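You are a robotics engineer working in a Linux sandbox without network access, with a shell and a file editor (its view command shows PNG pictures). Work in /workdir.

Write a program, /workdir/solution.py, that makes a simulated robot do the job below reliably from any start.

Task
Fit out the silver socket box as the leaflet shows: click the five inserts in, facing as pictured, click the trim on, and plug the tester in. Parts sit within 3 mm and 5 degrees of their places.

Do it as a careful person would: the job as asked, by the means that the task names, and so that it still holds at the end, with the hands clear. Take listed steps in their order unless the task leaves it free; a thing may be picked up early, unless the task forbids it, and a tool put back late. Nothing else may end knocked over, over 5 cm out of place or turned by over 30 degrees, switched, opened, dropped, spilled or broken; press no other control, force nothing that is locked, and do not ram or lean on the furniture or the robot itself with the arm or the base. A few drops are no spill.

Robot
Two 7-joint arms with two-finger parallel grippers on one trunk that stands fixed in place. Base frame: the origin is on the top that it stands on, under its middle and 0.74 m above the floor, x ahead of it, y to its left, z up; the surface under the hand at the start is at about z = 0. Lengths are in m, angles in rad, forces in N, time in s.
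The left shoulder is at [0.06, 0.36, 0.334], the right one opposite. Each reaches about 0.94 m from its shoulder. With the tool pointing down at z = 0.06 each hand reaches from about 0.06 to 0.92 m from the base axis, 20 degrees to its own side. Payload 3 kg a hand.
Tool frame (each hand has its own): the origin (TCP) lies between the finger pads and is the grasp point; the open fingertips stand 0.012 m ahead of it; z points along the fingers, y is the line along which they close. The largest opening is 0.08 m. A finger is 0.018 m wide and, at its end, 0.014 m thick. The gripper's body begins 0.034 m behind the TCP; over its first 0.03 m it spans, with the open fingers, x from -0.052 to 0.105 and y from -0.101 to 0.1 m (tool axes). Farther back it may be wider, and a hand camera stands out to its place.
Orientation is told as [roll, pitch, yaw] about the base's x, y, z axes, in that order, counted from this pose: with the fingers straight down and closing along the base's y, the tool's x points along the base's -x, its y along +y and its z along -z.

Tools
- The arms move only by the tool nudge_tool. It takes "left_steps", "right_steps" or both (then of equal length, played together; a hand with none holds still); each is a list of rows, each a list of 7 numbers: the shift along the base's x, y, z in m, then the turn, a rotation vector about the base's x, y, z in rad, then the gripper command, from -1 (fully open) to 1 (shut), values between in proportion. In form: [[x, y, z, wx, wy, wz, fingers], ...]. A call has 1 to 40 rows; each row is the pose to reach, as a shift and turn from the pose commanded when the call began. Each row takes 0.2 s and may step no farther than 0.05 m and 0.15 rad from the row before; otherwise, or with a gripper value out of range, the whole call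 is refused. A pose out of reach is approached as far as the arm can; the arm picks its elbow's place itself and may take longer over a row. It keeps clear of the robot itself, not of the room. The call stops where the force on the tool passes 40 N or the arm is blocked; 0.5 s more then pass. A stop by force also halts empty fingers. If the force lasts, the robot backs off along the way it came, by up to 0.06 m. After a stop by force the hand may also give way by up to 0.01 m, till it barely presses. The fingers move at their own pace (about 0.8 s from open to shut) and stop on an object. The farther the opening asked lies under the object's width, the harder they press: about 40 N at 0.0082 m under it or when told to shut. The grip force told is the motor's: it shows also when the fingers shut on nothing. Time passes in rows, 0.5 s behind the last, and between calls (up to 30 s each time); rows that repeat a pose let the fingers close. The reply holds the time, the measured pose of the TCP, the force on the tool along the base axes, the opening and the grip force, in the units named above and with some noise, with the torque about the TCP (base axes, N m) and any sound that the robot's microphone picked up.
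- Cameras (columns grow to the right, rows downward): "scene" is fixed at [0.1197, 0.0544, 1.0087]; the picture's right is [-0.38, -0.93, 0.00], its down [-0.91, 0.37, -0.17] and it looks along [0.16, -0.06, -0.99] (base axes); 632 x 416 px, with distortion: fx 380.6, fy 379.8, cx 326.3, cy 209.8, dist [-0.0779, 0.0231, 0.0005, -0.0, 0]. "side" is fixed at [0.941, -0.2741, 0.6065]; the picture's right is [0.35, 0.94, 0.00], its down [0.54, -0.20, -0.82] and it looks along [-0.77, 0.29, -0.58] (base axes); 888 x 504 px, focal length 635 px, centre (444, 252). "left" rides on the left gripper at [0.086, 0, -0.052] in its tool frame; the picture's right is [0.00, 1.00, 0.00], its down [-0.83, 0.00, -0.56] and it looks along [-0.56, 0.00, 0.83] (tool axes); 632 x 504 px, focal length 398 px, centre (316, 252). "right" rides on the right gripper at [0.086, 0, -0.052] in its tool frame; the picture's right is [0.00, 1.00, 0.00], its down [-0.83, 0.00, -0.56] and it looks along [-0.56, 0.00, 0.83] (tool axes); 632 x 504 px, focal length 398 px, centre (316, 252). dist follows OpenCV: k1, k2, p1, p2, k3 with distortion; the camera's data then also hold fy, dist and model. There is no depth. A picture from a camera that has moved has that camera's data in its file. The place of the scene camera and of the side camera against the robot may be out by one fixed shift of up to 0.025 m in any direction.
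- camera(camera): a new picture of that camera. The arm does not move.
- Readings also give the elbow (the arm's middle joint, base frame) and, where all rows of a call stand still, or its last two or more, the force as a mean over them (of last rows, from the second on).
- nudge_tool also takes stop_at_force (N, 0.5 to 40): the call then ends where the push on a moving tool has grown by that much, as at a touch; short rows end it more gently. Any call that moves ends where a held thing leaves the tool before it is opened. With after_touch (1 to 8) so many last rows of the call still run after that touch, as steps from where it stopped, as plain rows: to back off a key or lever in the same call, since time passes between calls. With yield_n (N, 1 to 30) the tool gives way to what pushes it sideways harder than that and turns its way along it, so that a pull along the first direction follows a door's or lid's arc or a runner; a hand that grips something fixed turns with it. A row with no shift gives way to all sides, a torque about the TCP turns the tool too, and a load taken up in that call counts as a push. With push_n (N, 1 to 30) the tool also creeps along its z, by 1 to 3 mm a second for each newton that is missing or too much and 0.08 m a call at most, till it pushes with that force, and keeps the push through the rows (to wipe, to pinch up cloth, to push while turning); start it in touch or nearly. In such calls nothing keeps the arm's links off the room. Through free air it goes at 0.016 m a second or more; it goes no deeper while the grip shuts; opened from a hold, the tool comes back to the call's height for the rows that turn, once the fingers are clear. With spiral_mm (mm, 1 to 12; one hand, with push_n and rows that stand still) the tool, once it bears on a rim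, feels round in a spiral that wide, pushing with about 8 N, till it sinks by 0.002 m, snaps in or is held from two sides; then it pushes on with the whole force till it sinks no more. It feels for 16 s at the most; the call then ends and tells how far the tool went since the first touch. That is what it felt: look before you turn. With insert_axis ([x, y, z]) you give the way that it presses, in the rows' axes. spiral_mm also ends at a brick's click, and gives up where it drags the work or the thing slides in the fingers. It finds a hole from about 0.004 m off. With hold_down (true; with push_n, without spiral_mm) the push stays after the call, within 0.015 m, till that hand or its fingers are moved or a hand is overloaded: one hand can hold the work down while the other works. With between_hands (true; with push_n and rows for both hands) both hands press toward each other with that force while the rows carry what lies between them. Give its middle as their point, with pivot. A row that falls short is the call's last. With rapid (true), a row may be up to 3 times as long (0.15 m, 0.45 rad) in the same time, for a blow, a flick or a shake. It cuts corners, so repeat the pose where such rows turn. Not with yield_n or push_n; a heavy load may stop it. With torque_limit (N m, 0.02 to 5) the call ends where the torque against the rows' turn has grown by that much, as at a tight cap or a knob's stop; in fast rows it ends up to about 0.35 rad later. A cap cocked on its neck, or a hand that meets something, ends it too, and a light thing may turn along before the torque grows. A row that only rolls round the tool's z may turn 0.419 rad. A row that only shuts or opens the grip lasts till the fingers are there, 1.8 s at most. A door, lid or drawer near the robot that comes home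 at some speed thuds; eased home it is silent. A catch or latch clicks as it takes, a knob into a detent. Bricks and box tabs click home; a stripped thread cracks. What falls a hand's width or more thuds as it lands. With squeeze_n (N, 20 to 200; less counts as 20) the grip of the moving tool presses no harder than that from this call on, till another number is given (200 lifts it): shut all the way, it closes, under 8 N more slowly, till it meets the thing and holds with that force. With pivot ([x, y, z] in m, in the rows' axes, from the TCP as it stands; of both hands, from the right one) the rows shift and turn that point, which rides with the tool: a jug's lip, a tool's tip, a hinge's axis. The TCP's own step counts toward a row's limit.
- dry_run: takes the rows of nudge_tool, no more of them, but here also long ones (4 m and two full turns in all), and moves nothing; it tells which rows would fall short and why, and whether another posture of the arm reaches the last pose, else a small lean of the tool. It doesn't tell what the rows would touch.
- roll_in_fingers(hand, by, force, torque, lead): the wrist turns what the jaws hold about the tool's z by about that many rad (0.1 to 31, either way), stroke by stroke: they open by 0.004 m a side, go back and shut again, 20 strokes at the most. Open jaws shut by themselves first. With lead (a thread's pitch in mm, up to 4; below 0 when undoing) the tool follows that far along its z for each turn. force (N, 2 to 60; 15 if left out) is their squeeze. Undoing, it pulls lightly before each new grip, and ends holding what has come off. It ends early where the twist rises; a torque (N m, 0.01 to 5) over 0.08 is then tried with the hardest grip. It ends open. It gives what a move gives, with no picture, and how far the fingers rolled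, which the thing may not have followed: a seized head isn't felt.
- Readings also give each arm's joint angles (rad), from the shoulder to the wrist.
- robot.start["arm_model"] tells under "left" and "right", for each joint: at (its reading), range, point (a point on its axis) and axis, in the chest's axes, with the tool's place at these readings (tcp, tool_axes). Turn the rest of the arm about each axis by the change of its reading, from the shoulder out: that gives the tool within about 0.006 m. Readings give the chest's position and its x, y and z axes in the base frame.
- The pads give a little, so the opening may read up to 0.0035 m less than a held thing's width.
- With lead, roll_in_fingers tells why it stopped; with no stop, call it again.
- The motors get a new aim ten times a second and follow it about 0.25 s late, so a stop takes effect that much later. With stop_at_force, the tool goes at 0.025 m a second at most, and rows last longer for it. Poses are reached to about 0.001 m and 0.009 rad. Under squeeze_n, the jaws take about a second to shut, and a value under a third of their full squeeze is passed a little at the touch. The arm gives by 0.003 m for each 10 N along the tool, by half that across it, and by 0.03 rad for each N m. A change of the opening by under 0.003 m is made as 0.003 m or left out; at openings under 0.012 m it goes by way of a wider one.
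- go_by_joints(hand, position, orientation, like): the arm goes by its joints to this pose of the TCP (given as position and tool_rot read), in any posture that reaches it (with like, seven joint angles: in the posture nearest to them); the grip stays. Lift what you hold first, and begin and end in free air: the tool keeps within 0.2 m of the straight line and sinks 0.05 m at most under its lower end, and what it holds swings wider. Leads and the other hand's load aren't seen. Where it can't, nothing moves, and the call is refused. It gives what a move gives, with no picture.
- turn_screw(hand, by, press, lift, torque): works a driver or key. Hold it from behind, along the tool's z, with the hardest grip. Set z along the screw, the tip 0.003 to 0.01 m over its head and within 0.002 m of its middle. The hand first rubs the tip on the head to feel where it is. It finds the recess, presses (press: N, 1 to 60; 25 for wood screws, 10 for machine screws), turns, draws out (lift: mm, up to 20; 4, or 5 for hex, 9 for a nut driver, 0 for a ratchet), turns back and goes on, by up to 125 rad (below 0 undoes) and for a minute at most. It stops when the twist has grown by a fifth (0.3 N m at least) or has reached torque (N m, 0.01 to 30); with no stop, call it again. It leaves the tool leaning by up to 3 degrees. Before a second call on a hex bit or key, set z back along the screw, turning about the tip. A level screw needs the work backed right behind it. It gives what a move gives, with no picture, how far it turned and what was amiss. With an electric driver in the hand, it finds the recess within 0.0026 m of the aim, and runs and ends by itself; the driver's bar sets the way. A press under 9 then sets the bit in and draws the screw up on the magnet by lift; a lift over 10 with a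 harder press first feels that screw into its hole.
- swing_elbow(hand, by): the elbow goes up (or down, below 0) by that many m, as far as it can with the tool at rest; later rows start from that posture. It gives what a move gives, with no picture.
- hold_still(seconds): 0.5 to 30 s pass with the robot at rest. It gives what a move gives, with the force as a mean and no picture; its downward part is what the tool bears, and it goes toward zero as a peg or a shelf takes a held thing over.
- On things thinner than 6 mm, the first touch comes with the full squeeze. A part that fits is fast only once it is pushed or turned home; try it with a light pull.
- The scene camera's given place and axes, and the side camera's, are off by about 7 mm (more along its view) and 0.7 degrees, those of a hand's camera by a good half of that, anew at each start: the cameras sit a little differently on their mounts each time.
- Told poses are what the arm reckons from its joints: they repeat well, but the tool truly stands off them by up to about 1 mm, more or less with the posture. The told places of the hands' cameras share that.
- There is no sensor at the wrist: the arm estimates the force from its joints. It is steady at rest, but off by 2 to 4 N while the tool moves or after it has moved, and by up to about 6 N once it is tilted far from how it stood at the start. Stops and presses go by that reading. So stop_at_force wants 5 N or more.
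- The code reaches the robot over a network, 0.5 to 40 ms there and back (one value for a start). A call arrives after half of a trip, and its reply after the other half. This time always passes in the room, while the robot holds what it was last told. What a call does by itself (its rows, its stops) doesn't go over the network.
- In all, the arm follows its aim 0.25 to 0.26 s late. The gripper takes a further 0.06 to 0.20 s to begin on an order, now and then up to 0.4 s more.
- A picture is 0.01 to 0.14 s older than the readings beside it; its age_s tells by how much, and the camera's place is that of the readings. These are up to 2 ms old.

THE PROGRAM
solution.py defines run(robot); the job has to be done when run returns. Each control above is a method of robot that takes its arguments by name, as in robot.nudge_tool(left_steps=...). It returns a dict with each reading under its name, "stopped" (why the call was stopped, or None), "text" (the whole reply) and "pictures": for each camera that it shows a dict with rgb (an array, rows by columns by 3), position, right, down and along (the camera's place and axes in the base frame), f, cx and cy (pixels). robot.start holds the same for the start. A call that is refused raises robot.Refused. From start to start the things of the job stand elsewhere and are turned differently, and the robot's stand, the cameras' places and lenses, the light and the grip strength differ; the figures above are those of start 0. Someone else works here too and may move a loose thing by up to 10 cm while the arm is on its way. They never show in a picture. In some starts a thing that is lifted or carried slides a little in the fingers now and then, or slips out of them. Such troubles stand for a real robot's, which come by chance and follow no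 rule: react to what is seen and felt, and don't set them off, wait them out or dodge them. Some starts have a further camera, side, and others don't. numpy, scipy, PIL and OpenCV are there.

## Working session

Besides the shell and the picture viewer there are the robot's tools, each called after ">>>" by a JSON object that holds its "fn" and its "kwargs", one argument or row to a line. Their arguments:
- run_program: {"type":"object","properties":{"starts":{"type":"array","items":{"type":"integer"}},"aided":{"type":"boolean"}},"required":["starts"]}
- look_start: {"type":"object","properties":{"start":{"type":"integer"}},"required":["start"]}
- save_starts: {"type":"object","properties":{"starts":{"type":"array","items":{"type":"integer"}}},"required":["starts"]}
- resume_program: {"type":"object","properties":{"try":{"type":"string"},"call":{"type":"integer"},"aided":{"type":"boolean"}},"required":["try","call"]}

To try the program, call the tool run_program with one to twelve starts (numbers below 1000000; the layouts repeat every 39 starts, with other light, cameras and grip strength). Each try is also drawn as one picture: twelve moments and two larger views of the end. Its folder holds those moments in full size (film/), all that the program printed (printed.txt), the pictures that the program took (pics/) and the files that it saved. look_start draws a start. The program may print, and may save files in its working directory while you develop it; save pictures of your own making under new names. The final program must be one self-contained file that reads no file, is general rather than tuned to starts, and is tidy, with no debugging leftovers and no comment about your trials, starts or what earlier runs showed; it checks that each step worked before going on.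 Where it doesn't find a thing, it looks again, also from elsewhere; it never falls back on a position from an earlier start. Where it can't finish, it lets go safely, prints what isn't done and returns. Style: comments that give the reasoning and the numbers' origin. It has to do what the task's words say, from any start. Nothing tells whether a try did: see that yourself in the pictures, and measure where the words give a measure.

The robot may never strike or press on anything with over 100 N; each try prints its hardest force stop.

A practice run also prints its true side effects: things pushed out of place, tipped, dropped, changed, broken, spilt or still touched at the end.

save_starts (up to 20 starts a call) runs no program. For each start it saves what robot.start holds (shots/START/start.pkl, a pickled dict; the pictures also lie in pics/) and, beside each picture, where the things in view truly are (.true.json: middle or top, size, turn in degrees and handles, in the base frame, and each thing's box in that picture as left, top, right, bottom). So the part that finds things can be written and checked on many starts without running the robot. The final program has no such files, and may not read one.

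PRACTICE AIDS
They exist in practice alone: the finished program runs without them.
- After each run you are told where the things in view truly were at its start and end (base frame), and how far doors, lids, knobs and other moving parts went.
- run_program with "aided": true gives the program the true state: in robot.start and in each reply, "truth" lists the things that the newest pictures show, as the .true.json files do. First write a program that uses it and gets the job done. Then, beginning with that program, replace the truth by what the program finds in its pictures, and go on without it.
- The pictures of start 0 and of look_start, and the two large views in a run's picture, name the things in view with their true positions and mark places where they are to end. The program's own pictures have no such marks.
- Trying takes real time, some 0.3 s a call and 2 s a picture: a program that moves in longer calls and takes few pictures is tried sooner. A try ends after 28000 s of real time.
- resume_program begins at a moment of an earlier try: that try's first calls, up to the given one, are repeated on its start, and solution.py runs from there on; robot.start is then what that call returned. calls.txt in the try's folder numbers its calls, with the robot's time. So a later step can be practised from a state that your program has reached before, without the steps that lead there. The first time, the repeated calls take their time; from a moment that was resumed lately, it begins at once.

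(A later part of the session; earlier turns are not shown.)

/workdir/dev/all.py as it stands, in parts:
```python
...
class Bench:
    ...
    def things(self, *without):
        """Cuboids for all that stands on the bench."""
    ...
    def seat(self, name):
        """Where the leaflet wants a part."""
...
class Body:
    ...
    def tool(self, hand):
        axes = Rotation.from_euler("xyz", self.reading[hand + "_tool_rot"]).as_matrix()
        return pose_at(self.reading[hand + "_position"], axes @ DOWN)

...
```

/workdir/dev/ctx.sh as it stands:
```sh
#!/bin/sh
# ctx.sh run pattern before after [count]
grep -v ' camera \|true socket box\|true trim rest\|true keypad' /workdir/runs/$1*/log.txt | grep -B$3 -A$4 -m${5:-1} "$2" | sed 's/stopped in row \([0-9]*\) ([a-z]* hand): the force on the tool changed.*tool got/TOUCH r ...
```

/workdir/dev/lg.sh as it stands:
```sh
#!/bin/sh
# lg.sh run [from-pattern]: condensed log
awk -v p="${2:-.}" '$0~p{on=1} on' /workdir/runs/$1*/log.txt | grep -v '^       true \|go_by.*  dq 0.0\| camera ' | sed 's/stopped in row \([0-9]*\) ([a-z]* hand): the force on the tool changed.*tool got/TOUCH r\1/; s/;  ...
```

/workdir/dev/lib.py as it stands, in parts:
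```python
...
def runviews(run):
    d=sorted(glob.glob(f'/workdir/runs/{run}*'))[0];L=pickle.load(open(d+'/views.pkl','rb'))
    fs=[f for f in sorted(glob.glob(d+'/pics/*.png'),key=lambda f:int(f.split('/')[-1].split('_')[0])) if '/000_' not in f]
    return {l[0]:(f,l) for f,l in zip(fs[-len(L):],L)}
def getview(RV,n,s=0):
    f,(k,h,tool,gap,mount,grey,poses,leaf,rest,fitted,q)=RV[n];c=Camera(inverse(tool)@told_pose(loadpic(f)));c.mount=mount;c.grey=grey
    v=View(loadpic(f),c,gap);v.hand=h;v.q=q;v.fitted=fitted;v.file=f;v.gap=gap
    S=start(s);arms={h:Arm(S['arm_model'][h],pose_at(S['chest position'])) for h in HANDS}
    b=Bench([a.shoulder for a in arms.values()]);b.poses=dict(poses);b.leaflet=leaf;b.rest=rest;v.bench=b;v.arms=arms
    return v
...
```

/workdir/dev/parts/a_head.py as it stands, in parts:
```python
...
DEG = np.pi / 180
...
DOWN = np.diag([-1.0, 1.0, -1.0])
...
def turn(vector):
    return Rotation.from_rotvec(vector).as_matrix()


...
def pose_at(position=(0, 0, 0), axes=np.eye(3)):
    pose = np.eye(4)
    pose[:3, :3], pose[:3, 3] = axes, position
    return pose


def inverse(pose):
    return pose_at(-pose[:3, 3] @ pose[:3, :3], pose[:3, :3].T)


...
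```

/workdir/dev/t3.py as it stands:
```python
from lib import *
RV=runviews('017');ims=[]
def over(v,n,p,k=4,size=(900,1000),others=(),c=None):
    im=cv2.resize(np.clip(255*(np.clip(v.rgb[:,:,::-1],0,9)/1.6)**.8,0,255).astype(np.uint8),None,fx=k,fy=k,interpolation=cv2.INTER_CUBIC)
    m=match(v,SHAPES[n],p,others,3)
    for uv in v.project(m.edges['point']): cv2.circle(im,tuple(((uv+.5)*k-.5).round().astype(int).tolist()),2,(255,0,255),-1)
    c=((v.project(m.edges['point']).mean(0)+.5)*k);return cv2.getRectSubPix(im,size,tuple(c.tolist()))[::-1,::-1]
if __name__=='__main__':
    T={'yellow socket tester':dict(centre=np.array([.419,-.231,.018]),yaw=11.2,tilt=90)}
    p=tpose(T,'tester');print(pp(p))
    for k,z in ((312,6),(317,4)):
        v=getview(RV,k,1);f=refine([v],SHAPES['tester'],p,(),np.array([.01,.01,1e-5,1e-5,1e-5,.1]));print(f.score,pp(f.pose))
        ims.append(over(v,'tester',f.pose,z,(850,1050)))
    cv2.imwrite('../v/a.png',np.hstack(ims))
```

```bash
cd /workdir/dev && cat > u1.py <<'E'
from t3 import *
import sys
RV=runviews('023_start0');ims=[]
for k in (186,189,191):
    v=getview(RV,k,0)
    hold=pose_at((0,0,.0102),turn(np.pi*Z)@DOWN)
    T=pose_at((.399,-.055,.016),turn(87*DEG*Z))
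    if k==186: hold=inverse(T)@v.tool;H=hold
    ims.append(over(v,'trim',v.tool@inverse(H),2,(620,1000)))
cv2.imwrite('../v/a.png',np.hstack(ims))
ims=[]
for k in (245,255):
    v=getview(RV,k,0)
    ims.append(over(v,'trim',v.bench.seat('trim'),2,(1000,1000),v.bench.things('trim')))
cv2.imwrite('../v/b.png',np.hstack(ims))
E
python u1.py
```

```text
(no output)
```

View /workdir/v/a.png

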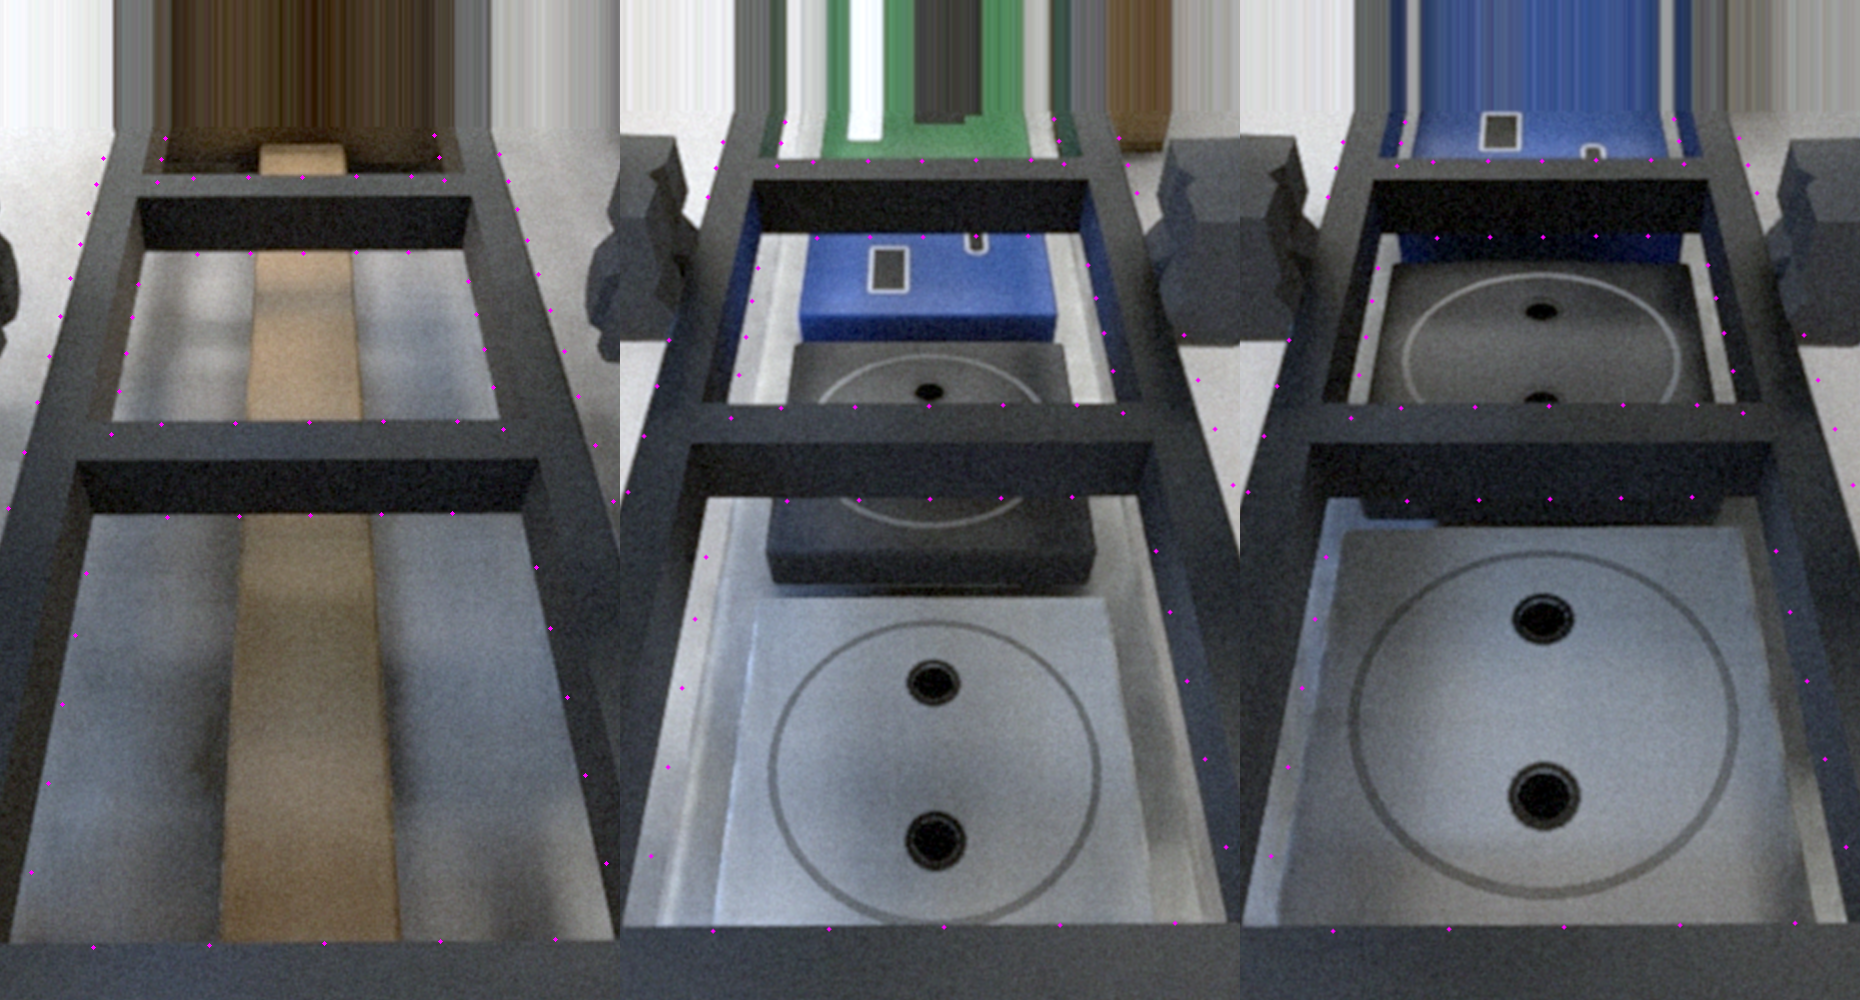

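View /workdir/v/b.png

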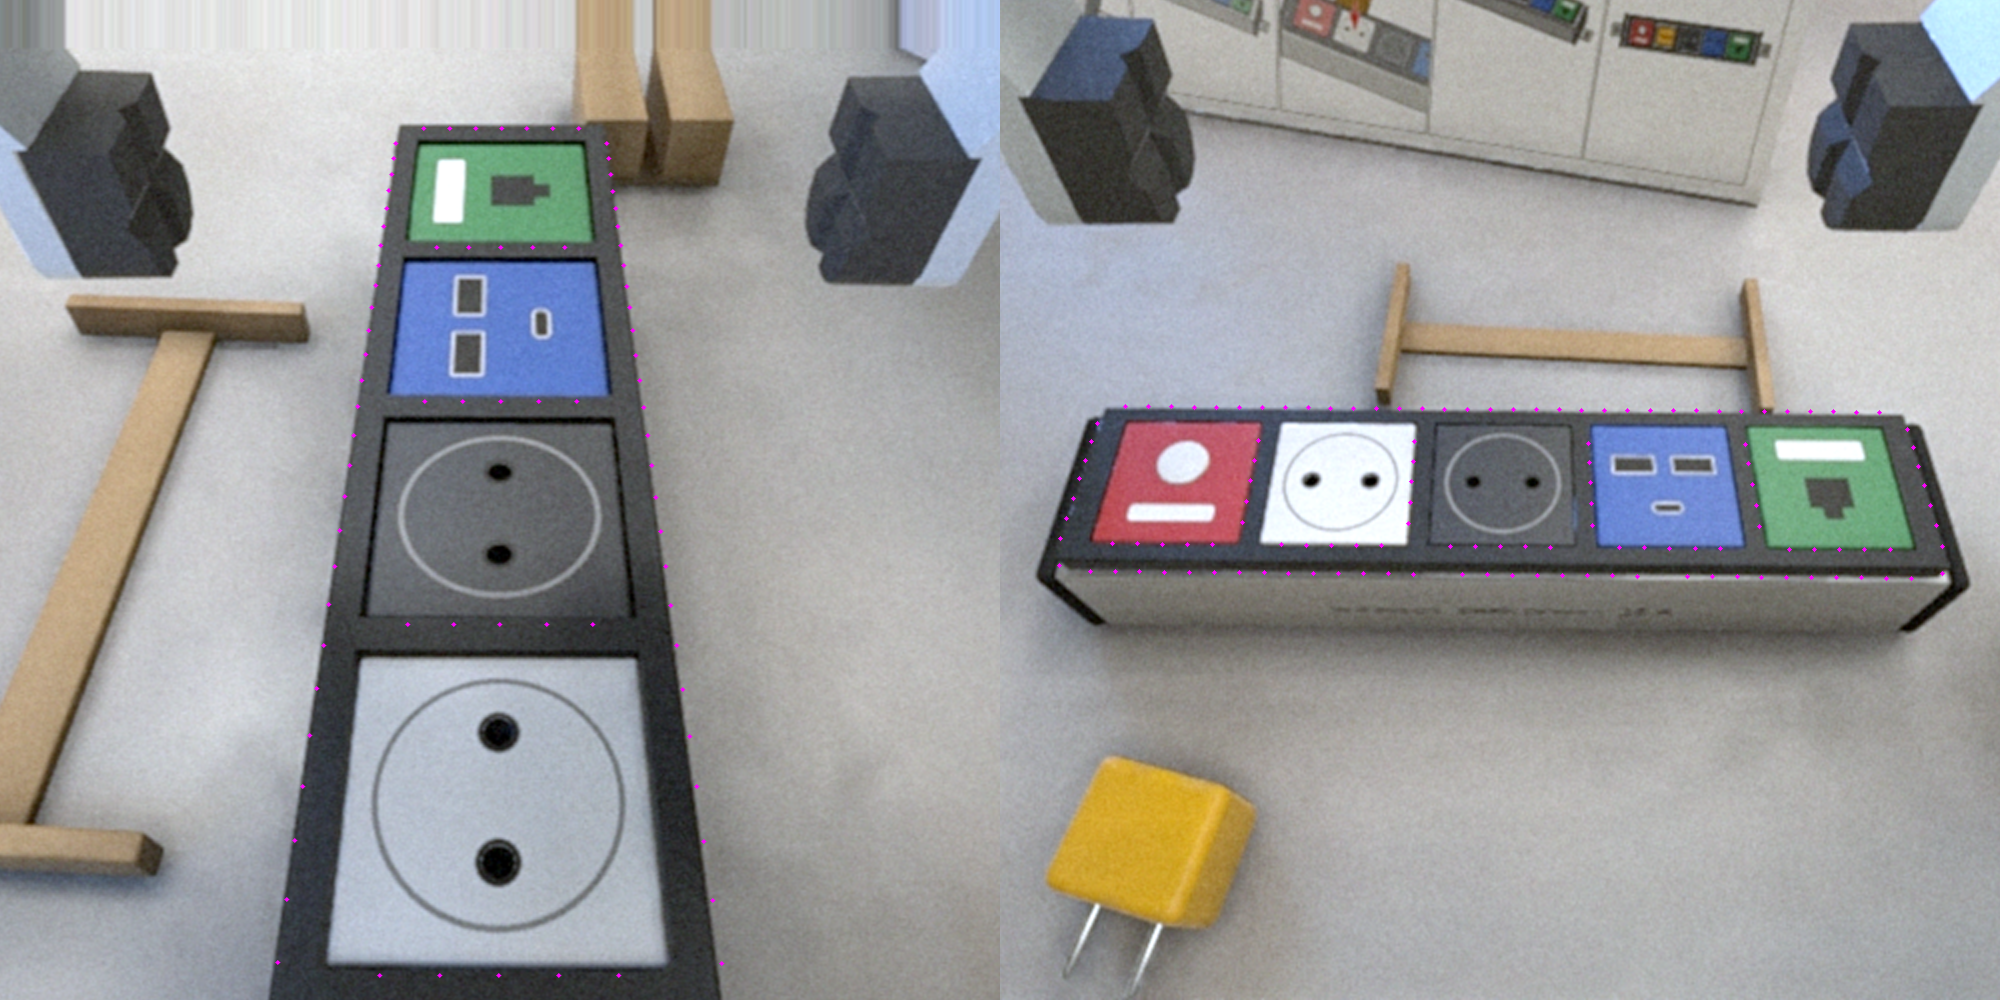

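```bash
cd /workdir && dev/ctx.sh 023_start3 'TROUBLE it does not sit' 32 28; echo; echo ------; dev/ctx.sh 023_start11 'TROUBLE it does not sit' 16 22 2
```

```text
 #240 t445 nudge l [299.9 26.7 96.2] [ 0.5 -41.8 179.1] F [-0.3 0.7 0.4] gap 40.0 
 true yellow socket tester (0.298, 0.027, 0.082, -91.0, 3)
 true yellow socket tester (0.299, 0.027, 0.082, -91.0, 3)
find_held tester 0.91 d[-0. -0. 0. -0. -0. 0.] 
aimed [-0.1 -0.4 0. 0. -0. -0. ] 
 #242 t446 nudge l [300.4 27. 95.7] [ 0.5 -41.9 179.2] F [-0.1 -0.5 -0.1] gap 40.0 
 true yellow socket tester (0.299, 0.027, 0.081, -91.0, 3)
 #243 t449 nudge l [300.4 26.7 85.4] [ 0.5 -42. 179.5] F [-1.2 1.6 0.7] gap 40.0 TOUCH r12 
 true yellow socket tester (0.299, 0.027, 0.071, -90.0, 2)
 #244 t450 nudge l [300.3 26.7 85.3] [ 0.5 -42. 178.9] F [-1.2 1.6 1.9] gap 47.9 
 #245 t453 nudge l [340.7 26.9 130.2] [ 0.5 -42. 179. ] F [-2.2 -1.1 -2.3] gap 47.9 
 #246 t455 go_by l [457. 23.6 276.5] [ -19.8 -9.5 -167.2] F [ 0.3 0.6 -2. ] gap 47.9 dq 0.04
 #247 t457 go_by l [300.1 26.7 151.2] [ 0.1 0.1 89.6] F [ 2.2 -0.4 0.4] gap 47.9 dq 0.04
 #248 t459 nudge l [300.3 27.4 151.4] [ 0.1 0.1 89.4] F [ 2.4 -0.6 0.3] gap 80.1 
refit tester 0.48 [298.4 30.1 68.1 -4.5 1.6 179.2] d[ -1.8 3.4 -0.4 4.9 2.1 -90.3] 
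refit tester 0.89 [298.5 26.5 81.1 0.1 -0. -89.3] d[-1.4 -0. -0. 0.3 -0.1 0.9] 
 #250 t460 nudge l [300.3 27.4 151.3] [ 0.1 0.1 89.4] F [ 2.3 -0.5 0.3] gap 44.0 
 #251 t462 nudge l [299.9 26.5 125.4] [ 0.1 0.1 90. ] F [0.2 0.9 2.7] gap 44.0 
 #252 t465 nudge l [300.7 26.5 91.9] [-0.3 -0.1 89.5] F [1.2 0.5 1. ] gap 44.0 
 #253 t466 nudge l [300.8 26.6 91.9] [-0.3 -0.1 89.6] F [1.1 0.3 1.4] gap 36.1 
 true yellow socket tester (0.3, 0.027, 0.071, -90.0, 1)
 #254 t475 nudge l [300.3 26.3 79.5] [-0.6 -0.1 89.7] F [-2.3 6.3 29.2] gap 36.1 HEARD snap 
 true yellow socket tester (0.3, 0.027, 0.059, -90.0, 0)
 #255 t476 nudge l [300.2 26.8 81.4] [-0.5 0.2 89.7] F [ 3. -5.6 -13.7] gap 36.1 
 true yellow socket tester (0.3, 0.027, 0.061, -90.0, 0)
 #256 t477 nudge l [300.2 26.8 81.5] [-0.5 0.2 89.8] F [-0.3 -0.3 -1.1] gap 44.0 
 #257 t480 nudge l [300. 27.1 146.5] [-0.2 0. 89.4] F [-0.2 -0.1 0.3] gap 44.0 
 #258 t481 nudge l [300. 26.8 142.2] [-0.6 0.3 89.8] F [-1.1 0.3 1. ] gap 44.0 
 #259 t482 go_by l [300.2 23.3 157.7] [ 0. 3.9 89.8] F [ 1.7 1. -0.8] gap 44.0 dq 0.04
 #260 t484 nudge l [300.2 23.2 158. ] [-0.1 4.4 89.8] F [ 2.1 0.1 -1. ] gap 80.1 
refit tester 0.92 [300. 27. 70.9 0. -0.1 -90.2] d[-0.2 0.2 2.4 0.1 -0. 0.2] 
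refit tester 0.57 [299.8 29.4 73.2 0.3 13.5 90.2] d[ 1.4 2.9 -7.9 0.1 21.2 178.2] 
TROUBLE it does not sit in its place
 #262 t485 go_by l [299.8 -4.9 250.5] [ 0.1 14.2 89.9] F [ 1.2 -0.2 -0.6] gap 80.1 dq 0.04
find tester False 0.00 None 
refit tester 0.92 [300.1 27.5 69. 0. -0. -90.2] d[-0. 0.7 0.5 0.1 -0. 0.2] 
 #264 t487 go_by l [300.3 27. 139.6] [ 0.2 0.4 89.5] F [-0.4 -1.3 -0.3] gap 80.1 dq 0.05
refit tester 0.92 [300. 26.8 70.8 0. -0.1 -90.2] d[-0.2 0. 2.3 0. -0. 0.2] 
refit tester 0.92 [300. 26.8 70.8 0. -0.1 -90.2] d[-0.2 -0.7 1.8 -0. -0. 0. ] 
 #266 t489 nudge l [300.1 27. 139.3] [-0.3 0.2 89.5] F [ 0.1 -1. -0.1] gap 44.0 
 #267 t490 nudge l [300. 26.8 115.9] [ 0.3 0.3 89.5] F [-0.2 0.1 -0.4] gap 44.0 
 #268 t493 nudge l [300.5 26.4 80.3] [ 0.2 -0.1 90. ] F [-0.1 0.1 1.5] gap 44.0 
 #269 t494 nudge l [300.4 26.5 80.1] [ 0.1 -0.1 90. ] F [-0.5 -0.2 1.8] gap 36.1 
 true yellow socket tester (0.3, 0.027, 0.061, -90.0, 1)
 #270 t500 nudge l [300.3 26.3 78.3] [-0.2 0. 89.9] F [ 0.8 -0.6 1.2] gap 36.1 TOUCH r24 
 true yellow socket tester (0.3, 0.027, 0.059, -90.0, 0)
 #271 t501 nudge l [300.3 26.3 78.3] [-0.2 0. 89.9] F [ 0.9 -1. 1. ] gap 44.0 
 #272 t504 nudge l [300.1 27. 138. ] [-0.2 0. 89.9] F [ 0.1 0.7 -0.3] gap 44.0 
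 #273 t505 go_by l [299.8 23.8 157.6] [ 0. 4.2 89.9] F [ 0.6 -1.1 0.4] gap 44.0 dq 0.06
 #274 t507 nudge l [299.9 23.8 157.5] [ 0.2 4.3 89.9] F [ 0.3 -0.6 -0.1] gap 80.1 
refit tester 0.92 [299.9 26.6 68.9 0. -0.1 -90.1] d[-0.3 -0.2 0.4 0.1 -0. 0.3] 
refit tester 0.92 [299.9 26.6 68.9 0. -0.1 -90.1] d[-0.1 -0.2 -1.9 0. 0. 0.1] 
 #276 t508 go_by l [299.6 47. 260.9] [ 0.3 4.5 89.9] F [-1.7 -1.4 0.3] gap 80.1 dq 0.06
 #277 t511 go_by l [372.6 278.2 165. ] [ -38.2 10.2 -135.5] F [-0.7 -1.5 1. ] gap 80.1 dq 0.09
 #278 t514 go_by l [370.3 359.7 438.8] [ 0. -0.4 0. ] F [0.9 0.3 0.3] gap 80.1 dq 0.01

------
 #226 t431 go_by l [300. -25.2 117. ] [ -0.1 0.3 -90.3] F [-0.4 0.9 -0.4] gap 65.9 dq 0.06
 #227 t432 nudge l [299.4 -25.9 117.1] [ -0.1 0.3 -90.3] F [-0.3 1. -0.3] gap 79.8 
refit trim 0.82 [300.1 -26.5 46.1 -0. -0.1 -90.5] d[ 0.3 -1.1 0.3 -0.1 0. -0.1] 
refit trim 0.82 [300.1 -26.5 46.1 0. 0.1 89.5] d[ 0.5 -1. -1.2 0. -0.3 -0.2] 
 #229 t434 nudge l [299.4 -25.9 117.1] [ -0.1 0.3 -90.3] F [-0.3 1. -0.3] gap 65.9 
 #230 t435 nudge l [299.7 -25.3 91.8] [ 0.2 -0.1 -90.3] F [0.1 1.3 0.1] gap 65.9 
 #231 t438 nudge l [300. -25.1 56.9] [ 0.2 -0.1 -90.3] F [ 0.4 -0.4 1.3] gap 65.9 
 #232 t440 nudge l [300. -25.2 57. ] [ 0.2 -0.1 -90.3] F [ 0.3 -0.4 1.2] gap 56.9 
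 #233 t445 nudge l [299.4 -25.5 55.8] [ 0.2 -0.1 -90.3] F [-0.4 -0.8 1.3] gap 56.9 TOUCH r24 HEARD snap 
 true black trim frame (0.3, -0.025, 0.046, -90.0, 0)
 #234 t446 nudge l [299.4 -25.5 55.7] [ 0.2 -0.1 -90.3] F [-0.1 -0.6 0.8] gap 65.9 
 #235 t449 nudge l [299.4 -25.3 115.4] [ 0.2 -0.1 -90.3] F [-0.9 0.1 -0.6] gap 65.9 
 #236 t452 go_by l [251.5 -25.2 212.3] [0.2 4.2 0.1] F [ 1.7 1. -1.1] gap 65.9 dq 0.03
 #237 t453 nudge l [251.7 -25.7 212.3] [0.2 4.2 0.1] F [ 1.5 1.2 -1.2] gap 80.0 
refit trim 0.84 [298.3 -25.4 48.7 -4.1 -0. -90.4] d[-1.5 0.1 2.9 -0.1 4.1 -0.1] 
refit trim 0.85 [298.2 -25.4 48.7 -4.1 -0. -90.4] d[-1.8 1.1 2.6 0. 4.1 0.1] 
TROUBLE it does not sit in its place
 #239 t454 go_by l [265.9 -25.6 250.6] [ 0.2 14.1 0. ] F [-0.6 0.9 -1.2] gap 80.0 dq 0.01
refit trim 0.51 [288.2 -56.4 16.1 14.4 -7.1 91.7] d[-1.8 -4.7 0. 6.8 14.5 2.7] 
find trim False 0.00 None (1.4s)
refit trim 0.87 [298.4 -26. 48.8 -5.6 -0.3 -90.5] d[-1.3 -0.5 3. -0.3 5.6 -0.2] 
next_move trim left take [ 299.4 -25.9 58.7 -174.4 0. 89.5] goal [299.7 -25.5 45.8 -0. 0.1 -90.3] slack 0.003 open 0.074 
 #241 t459 go_by l [306.6 -25.6 133. ] [ -5.8 0. -90.6] F [0. 0.6 0.7] gap 80.0 dq 0.01
refit trim 0.84 [299.6 -26.7 44.9 0. -0. -90.5] d[ 1.2 -0.7 -3.9 0.2 -5.6 0. ] 
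 #243 t460 nudge l [306.6 -25.7 133. ] [ -5.8 0. -90.5] F [0.1 0.5 0.7] gap 73.9 
 #244 t463 nudge l [299.8 -27. 90.1] [ 0.1 0.1 -90.4] F [-0.6 1.3 -0.8] gap 73.9 
 #245 t466 nudge l [299.3 -27. 55.2] [ 0.1 0.1 -90.4] F [-1. 0.4 -0.2] gap 73.9 
find_held trim 0.51 d[ 0.6 0.1 -0. -0. 0. -0. ] 
 #247 t467 nudge l [299.5 -27.2 55.1] [ -0.2 0.5 -90.5] F [-1.1 0.3 -0.5] gap 56.9 
 #248 t475 nudge l [300. -26.1 82.2] [ 0.1 0.1 -90.5] F [ 0. 2. -2.1] gap 56.9 HEARD pop 
 true black trim frame (0.3, -0.024, 0.073, -90.0, 0)
 true yellow socket tester (0.294, -0.209, 0.02, -177.0, 76)
find_held trim 0.66 d[-0.6 -0. 0. 0. -0. -0. ] 
aimed [-0. 0.3 0.4 -0. -0. -0.1] 
 #250 t478 nudge l [299.1 -25.1 66.9] [ 0.2 0.6 -90.4] F [-0.3 0.7 -1.1] gap 56.9 
 true black trim frame (0.299, -0.023, 0.058, -90.0, 0)
find_held trim 0.56 d[-0. -0. 0. -0. -0. 0.] 
aimed [-0.2 -0.1 -0.3 -0.1 0. -0.1] 
 #252 t480 nudge l [298.9 -25.1 66.7] [ 0.2 0.6 -90.4] F [ 0. 1. -1.1] gap 56.9 
--
 true yellow socket tester (0.307, 0.027, 0.103, 90.0, 169)
find_held tester 0.49 d[ 6. -0.4 -4.5 -0. -1.6 0. ] 
aimed [ 0.6 0.3 0.2 0. -0. 0. ] 
 #286 t544 nudge r [316.8 25.7 93.4] [ -0.4 -43.7 180. ] F [ 0.9 -0.7 -0.2] gap 39.9 
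 true yellow socket tester (0.301, 0.026, 0.105, 90.0, 167)
 #287 t545 nudge r [316.3 26.6 93.3] [ 0.2 -43.5 179.5] F [ 1.3 -0.7 -0.9] gap 39.9 
 true yellow socket tester (0.3, 0.027, 0.104, 90.0, 167)
 #288 t550 nudge r [316.4 26.7 70.4] [ 0.2 -43.5 179.6] F [0.1 0.4 1.2] gap 39.9 
 true yellow socket tester (0.3, 0.027, 0.081, 90.0, 167)
 #289 t551 nudge r [316.4 26.7 70.4] [ 0.2 -43.5 179.6] F [0.1 0.4 1.7] gap 48.1 
 true yellow socket tester (0.304, 0.027, 0.078, 90.0, 180)
 #290 t554 nudge r [357.7 26.3 113.4] [ 0.2 -43.5 179.5] F [-1.3 -1. 0.2] gap 48.1 
 #291 t556 go_by r [300. 26.2 138.6] [ 0. 0.3 -90.1] F [1.1 1.5 1.2] gap 48.1 dq 0.02
 #292 t558 nudge r [300.1 26.2 138.6] [ -0.1 0.3 -90.2] F [1.1 1.5 1.2] gap 80.0 
refit tester 0.23 [ 302.2 33.8 77.4 4. 7. -175.1] d[ 2.2 7.2 9. 2.6 -8.4 -84.9] 
refit tester 0.35 [305.3 27. 69.6 -11.5 -4.1 97.7] d[ 4.7 0. 0.9 16.7 7. -171.6] 
TROUBLE it does not sit in its place
 #294 t559 go_by r [305.7 59. 250.2] [ -0.1 14.3 -90. ] F [ 0.9 -0.4 0.3] gap 80.0 dq 0.01
find tester False 0.00 None 
refit tester 0.33 [ 302.3 33. 84. -3.2 6.4 -177.8] d[ 2.3 6.5 15.7 7.5 -2.4 -87.2] 
 #296 t562 go_by r [336.9 26.9 250.5] [ -0.2 14.1 179.7] F [0.2 1.3 1.8] gap 80.0 dq 0.07
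find tester False 0.00 None 
refit tester 0.64 [303.7 26.6 67.5 -2.4 -0.9 89.5] d[ 3.6 0.1 -0.9 -3.7 -1.5 179.8] 
find tester True 0.84 [305.2 26.5 68.5 179.1 0.6 89.4] (5.4s)
find tester True 0.94 [304.3 26.5 68.1 179.3 -0. -90.5] (7.4s)
refit tester 0.33 [ 302.3 33. 84. -3.2 6.4 -177.8] d[ 2.3 6.5 15.7 7.5 -2.4 -87.2] 
refit tester 0.64 [303.7 26.6 67.5 -2.4 -0.9 89.5] d[ 3.6 0.1 -0.9 -3.7 -1.5 179.8] 
 #298 t577 go_by r [299.1 26.4 174.7] [ -0.2 14.2 179.8] F [0.5 0.9 1.5] gap 80.0 dq 0.04
 #300 t579 go_by r [304.8 32. 175.3] [-0.1 14.1 90. ] F [0.4 0.4 0. ] gap 80.0 dq 0.08
refit tester 0.88 [304.7 26.9 68.6 179.9 0. -90.8] d[ 0.5 0.3 0.5 0.1 -0.6 -0.3] 
refit tester 0.92 [ 304.5 26.6 68.2 -180. 0.1 -89.8] d[ 0.2 0.1 0.1 0.1 -0.7 0.7] 
confirm tester 2 0.89 [304.4 26.9 67.8 179.7 0.2 -90. ] (2.5s)
next_move tester right take [ 306.5 26.9 67.9 -179.8 45. 0.1] goal [370. 260. 17.8 -90. 0. -45. ] slack 0 open 0.050 (1.7s)
 #302 t586 go_by r [347.6 58.4 266.4] [ 10.5 -16.3 134.6] F [ 0.2 -0.5 0.5] gap 80.0 dq 0.01
 #303 t588 go_by r [359.7 26.6 120.9] [ -0.2 -45. -179.6] F [-0.7 0. 0.6] gap 80.0 dq 0.02
refit tester 0.88 [304.2 26.3 67.9 180. 0. -90.1] d[-0.2 -0.6 0.1 -0.1 -0.3 -0.1] 
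 #305 t589 nudge r [359.6 26.6 120.7] [ -0.1 -45. -179.8] F [-0.7 0.1 0.8] gap 50.0 
 #306 t591 nudge r [331.2 26.6 93.2] [ -0.2 -45. 179.7] F [ 0.6 -1.4 0.8] gap 50.0 
 #307 t594 nudge r [305.5 26.1 68.3] [ 0.1 -44.3 -179.9] F [ 1.1 -0.2 1.3] gap 50.0 
```

```bash
cd /workdir && grep -n -i "passed\|blocked\|40 N" runs/023_start*/log.txt | cut -c1-260; dev/ctx.sh 023_start14 'no way to carry' 10 4;  dev/lg.sh 023_start14 '===== trim' | head -50
```

```text
runs/023_start0/log.txt:138:  #65 t140 nudge l [183.1 -82.4  39.4] [   0.1    0.3 -116.4] F [-0.5 -1.   1.1] gap 61.0   
runs/023_start0/log.txt:493:  #281 t540 nudge l [300.2 -24.3  55.9] [ -0.4   0.2 -90.9] F [ 1.  -0.7  1.9] gap 57.1 stopped in row 24 (left hand): the force on the tool changed by as much as was asked; the commanded pose now lies on the row's line, as far alon
runs/023_start0/log.txt:694:  #399 t740 nudge l [300.7 -24.9  55.4] [  0.1   0.1 -90.5] F [ 0.3 -1.4  1.4] gap 66.0   
runs/023_start0/log.txt:870:  #508 t940 nudge r [201.9  72.4  56. ] [  0.6   4.9 -13.5] F [ 2.  -0.8 -1.5] gap 55.9   
runs/023_start0/log.txt:931:  #547 t1024 nudge l [300.5  26.5  79.9] [  0.3  -0.2 -90.4] F [-0.1  1.   2.5] gap 36.0 stopped in row 26 (left hand): the force on the tool passed its limit at 46 N (the readings are from after the stop); the commanded pose is now
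runs/023_start11/log.txt:326:  #177 t340 nudge r [208.4 254.1  72.7] [  -0.3  -15.1 -173. ] F [0.5 0.1 0.6] gap 60.9   
runs/023_start11/log.txt:417:  #232 t440 nudge l [300.  -25.2  57. ] [  0.2  -0.1 -90.3] F [ 0.3 -0.4  1.2] gap 56.9   
runs/023_start11/log.txt:577:  #325 t640 nudge l [290.   26.8 155.7] [  0.   -1.6 -74. ] F [ 1.4  1.5 -2. ] gap 40.1   
runs/023_start14/log.txt:165:  #76 t140 nudge l [397.4 194.3 114. ] [  -0.2    0.1 -129.2] F [ 0.2 -1.  -0.9] gap 61.0   
runs/023_start14/log.txt:341:  #182 t340 nudge r [ 299.9 -110.5  115.3] [ -0.2 -15.2 -89.5] F [ 0.4 -0.1 -0.2] gap 53.3   
runs/023_start3/log.txt:160:  #76 t140 nudge r [299.7  28.3  84. ] [ 0.1  0.1 89.8] F [ 1.  -0.4  0.9] gap 44.2   
runs/023_start4/log.txt:238:  #125 t240 nudge r [299.6 125.2  57.2] [-0.4 -0.1 90. ] F [ 0.2  1.1 -0.5] gap 43.7   
runs/023_start4/log.txt:278:  #148 t293 nudge r [299.7  72.2  54.2] [  0.3   0.1 -90. ] F [-1.4 -0.3  0.5] gap 44.0 stopped in row 2 (right hand): the force on the tool passed its limit at 40 N (the readings are from after the stop); the commanded pose is now 
runs/023_start4/log.txt:481:  #274 t540 nudge r [299.8 176.3 146.5] [  0.1  -0.3 -89.9] F [ 0.2  0.3 -0.8] gap 44.0   
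next_move red insert left take [ 174.9 -64.7 39. -180. 0. 56.8] goal [299.4 79.3 30.4 -0. -0.2 -89.6] slack 0.018000000000000002 open 0.061 
 #28 t57 go_by l [245.3 -55.6 165.8] [ 0.7 -1.8 -91.2] F [ 0.2 0.3 -1.4] gap 80.0 dq 0.06
 #29 t59 go_by l [174.8 -64.7 114.1] [ 0.1 -0.2 -123.3] F [-0.6 0.3 0.6] gap 80.0 dq 0.01
refit stand 0.74 [ 247.3 -250.4 6.5 0. -0. 90.1] d[ 1.9 -4.8 -5.9 0. 0. 0. ] 
refit red insert 0.92 [ 175.3 -63.1 19. -0.1 -0. -122.5] d[0.4 1.6 0.1 0.1 0. 0.7] 
refit black insert 0.86 [ 152.3 -202.3 16.4 -0.3 0. -148.2] d[ 0.1 -0.9 -2.5 0.3 0.2 0.4] 
 #31 t61 nudge l [174.9 -64.6 113.8] [ 0. 0.1 -123.2] F [0.1 0.1 0.9] gap 61.0 
 #32 t63 nudge l [175.4 -63.8 74.2] [ -0.1 0.1 -122.7] F [-0.5 0.3 -1.3] gap 61.0 
 #33 t66 nudge l [175.5 -63.3 38.7] [ -0.1 0.1 -122.2] F [ 0.9 -0.8 -0.3] gap 61.0 
find_held red insert 0.87 d[-1.2 0.1 0.8 -0. 0. 0. ] 
TROUBLE no way to carry it
 #35 t69 nudge l [175.7 -62.7 99.2] [ -0.1 0.1 -122.2] F [ 0.2 0. -2.3] gap 61.0 
 #36 t71 go_by l [171.5 -33.5 171.9] [ -10.8 7.9 -171.4] F [-0.2 0.9 -1.3] gap 61.0 dq 0.02
 #37 t72 go_by l [207.1 -63.4 250.8] [ 0.1 14.4 179.8] F [-1.3 -0.2 -1. ] gap 61.0 dq 0.01
 #38 t74 nudge l [207.6 -63. 250.5] [ 0.1 14.4 179.8] F [-0.8 -0.6 -1.6] gap 80.0 
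===== trim
next_move trim left take [ 376.8 -48. 26.1 -180. 0. -179.5] goal [430. 200. 4. 0. 0. 90.] slack 0 open 0.074 
refit trim 0.80 [375.8 -47.7 15.4 0.9 0.1 90.5] d[-1. 0.4 -0.7 -0.1 0.9 -0. ] 
 #199 t374 nudge l [376.5 -47.8 100.8] [ 0. -0.1 0.6] F [ 0.8 0.2 -0.6] gap 73.8 
 #200 t376 nudge l [376.7 -47.6 60.4] [-0.1 1.1 0.6] F [ 1.5 0.3 -0.3] gap 73.8 
 #201 t379 nudge l [376. -47.9 25.9] [-0.2 0.7 0.5] F [0.7 0.5 0.6] gap 73.8 
find_held trim 0.66 d[ 0.8 0.4 0.9 -0. -0. 0. ] 
 #203 t381 nudge l [376.2 -47.5 25.4] [-0.2 0.7 0.6] F [ 0.4 0.1 -1.4] gap 56.9 
 #204 t389 nudge l [430.8 199.3 82.8] [ 0. -0.1 -0.3] F [ 2.5 0.2 -1.7] gap 56.9 
find_held trim 0.66 d[-0.6 0.2 -0.9 0. 0. -0. ] 
 #206 t392 nudge l [430.5 199.4 44. ] [0.1 0. 0.2] F [ 1.2 0.3 -1.4] gap 56.9 
 #207 t395 nudge l [430.2 199.3 14.9] [0.1 0. 0.2] F [ 0.9 -0.3 -0.1] gap 56.9 
 #208 t396 nudge l [430.2 199.3 14.8] [0.1 0. 0.2] F [ 1. -0.3 0.3] gap 65.9 
 #209 t399 nudge l [429.9 199.3 74.6] [0.1 0. 0.2] F [ 0.5 -0.2 -1.7] gap 65.9 
next_move trim left take [ 430. 199.9 14.8 -180. -0. 90.2] goal [300.1 -24.6 45.7 0. 0.2 90.4] slack 0.003 open 0.074 
 #211 t404 nudge l [430.1 199.5 89.9] [ -0.3 -0.1 -90. ] F [ 2. 1.5 -0.6] gap 79.9 
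refit trim 0.94 [430.3 199.4 2.4 0.2 0.2 90.1] d[ 0.3 -0.6 -2.4 -0.3 0.2 -0. ] 
TROUBLE the fingers have less room than it seemed
next_move trim NONE 
TROUBLE no way to take it
refit trim 0.92 [430.2 200.6 4. 0. -0. 90.2] d[ 1. -0.9 -11.8 -0. 0. 0. ] 
find trim False 0.92 [430.2 200.6 4. 0. -0. 90.2] (1.8s)
refit trim 0.16 [300.7 -21.9 47.3 2.5 2. -87. ] d[ 0.6 2.7 1.6 2.2 -2.4 2.5] 
next_move trim left take [ 430.2 200.6 14. -180. 0. 90.2] goal [300.1 -24.6 45.7 0. 0.2 90.4] slack 0.003 open 0.074 
refit trim 0.93 [430.3 199.5 2.1 0.2 0.3 90.1] d[ 0.1 -1.1 -1.9 -0.3 0.2 -0.1] 
TROUBLE the fingers have less room than it seemed
next_move trim NONE 
TROUBLE no way to take it
refit trim 0.94 [430.1 200.5 4.1 0. -0.1 90.2] d[ 0.8 -2.9 -11.4 -0.1 0. -0. ] 
find trim False 0.94 [430.1 200.5 4.1 0. -0.1 90.2] (1.6s)
refit trim 0.32 [301.3 -24.1 46.2 0. 0. -89.7] d[ 1.2 0.6 0.5 0.2 -0. -0.1] 
next_move trim left take [ 430.1 200.5 14.1 -180. 0. 90.2] goal [300.1 -24.6 45.7 0. 0.2 90.4] slack 0.003 open 0.074 
refit trim 0.94 [430.4 199.3 2.3 0.2 0.2 90.2] d[ 0.3 -1.2 -1.8 -0.2 0.2 -0.1] 
TROUBLE the fingers have less room than it seemed
next_move trim NONE 
TROUBLE no way to take it
refit trim 0.95 [430.4 200.3 4.1 0. -0. 90.2] d[ 1. -2.8 -11.5 -0.1 0. -0.1] 
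find trim False 0.95 [430.4 200.3 4.1 0. -0. 90.2] (1.7s)
refit trim 0.27 [301.8 -24.2 46.5 0. 0. -89.6] d[ 1.7 0.4 0.8 0.2 -0. 0. ] 
next_move trim left take [ 430.4 200.3 14.1 -180. -0. 90.2] goal [300.1 -24.6 45.7 0. 0.2 90.4] slack 0.003 open 0.074 
refit trim 0.94 [430.1 199.4 2.2 0.2 0.2 90.2] d[-0.3 -0.9 -1.8 -0.3 0.2 -0.1] 
TROUBLE the fingers have less room than it seemed
next_move trim NONE 
TROUBLE no way to take it
refit trim 0.94 [430.3 200.3 4.1 0. 0. 90.2] d[ 1. -3.1 -11.7 -0.1 0. -0.1] 
find trim False 0.94 [430.3 200.3 4.1 0. 0. 90.2] (1.7s)
refit trim 0.24 [299.2 -24.2 46.7 -0. 0. -87.8] d[-0.9 0.4 1. 0.2 -0. 1.7] 
next_move trim left take [ 430.3 200.3 14.1 -180. 0. 90.2] goal [300.1 -24.6 45.7 0. 0.2 90.4] slack 0.003 open 0.074 
refit trim 0.93 [430.1 199.3 2.2 0.3 0.2 90.1] d[-0.1 -1. -1.8 -0.2 0.3 -0.1] 
TROUBLE the fingers have less room than it seemed
```

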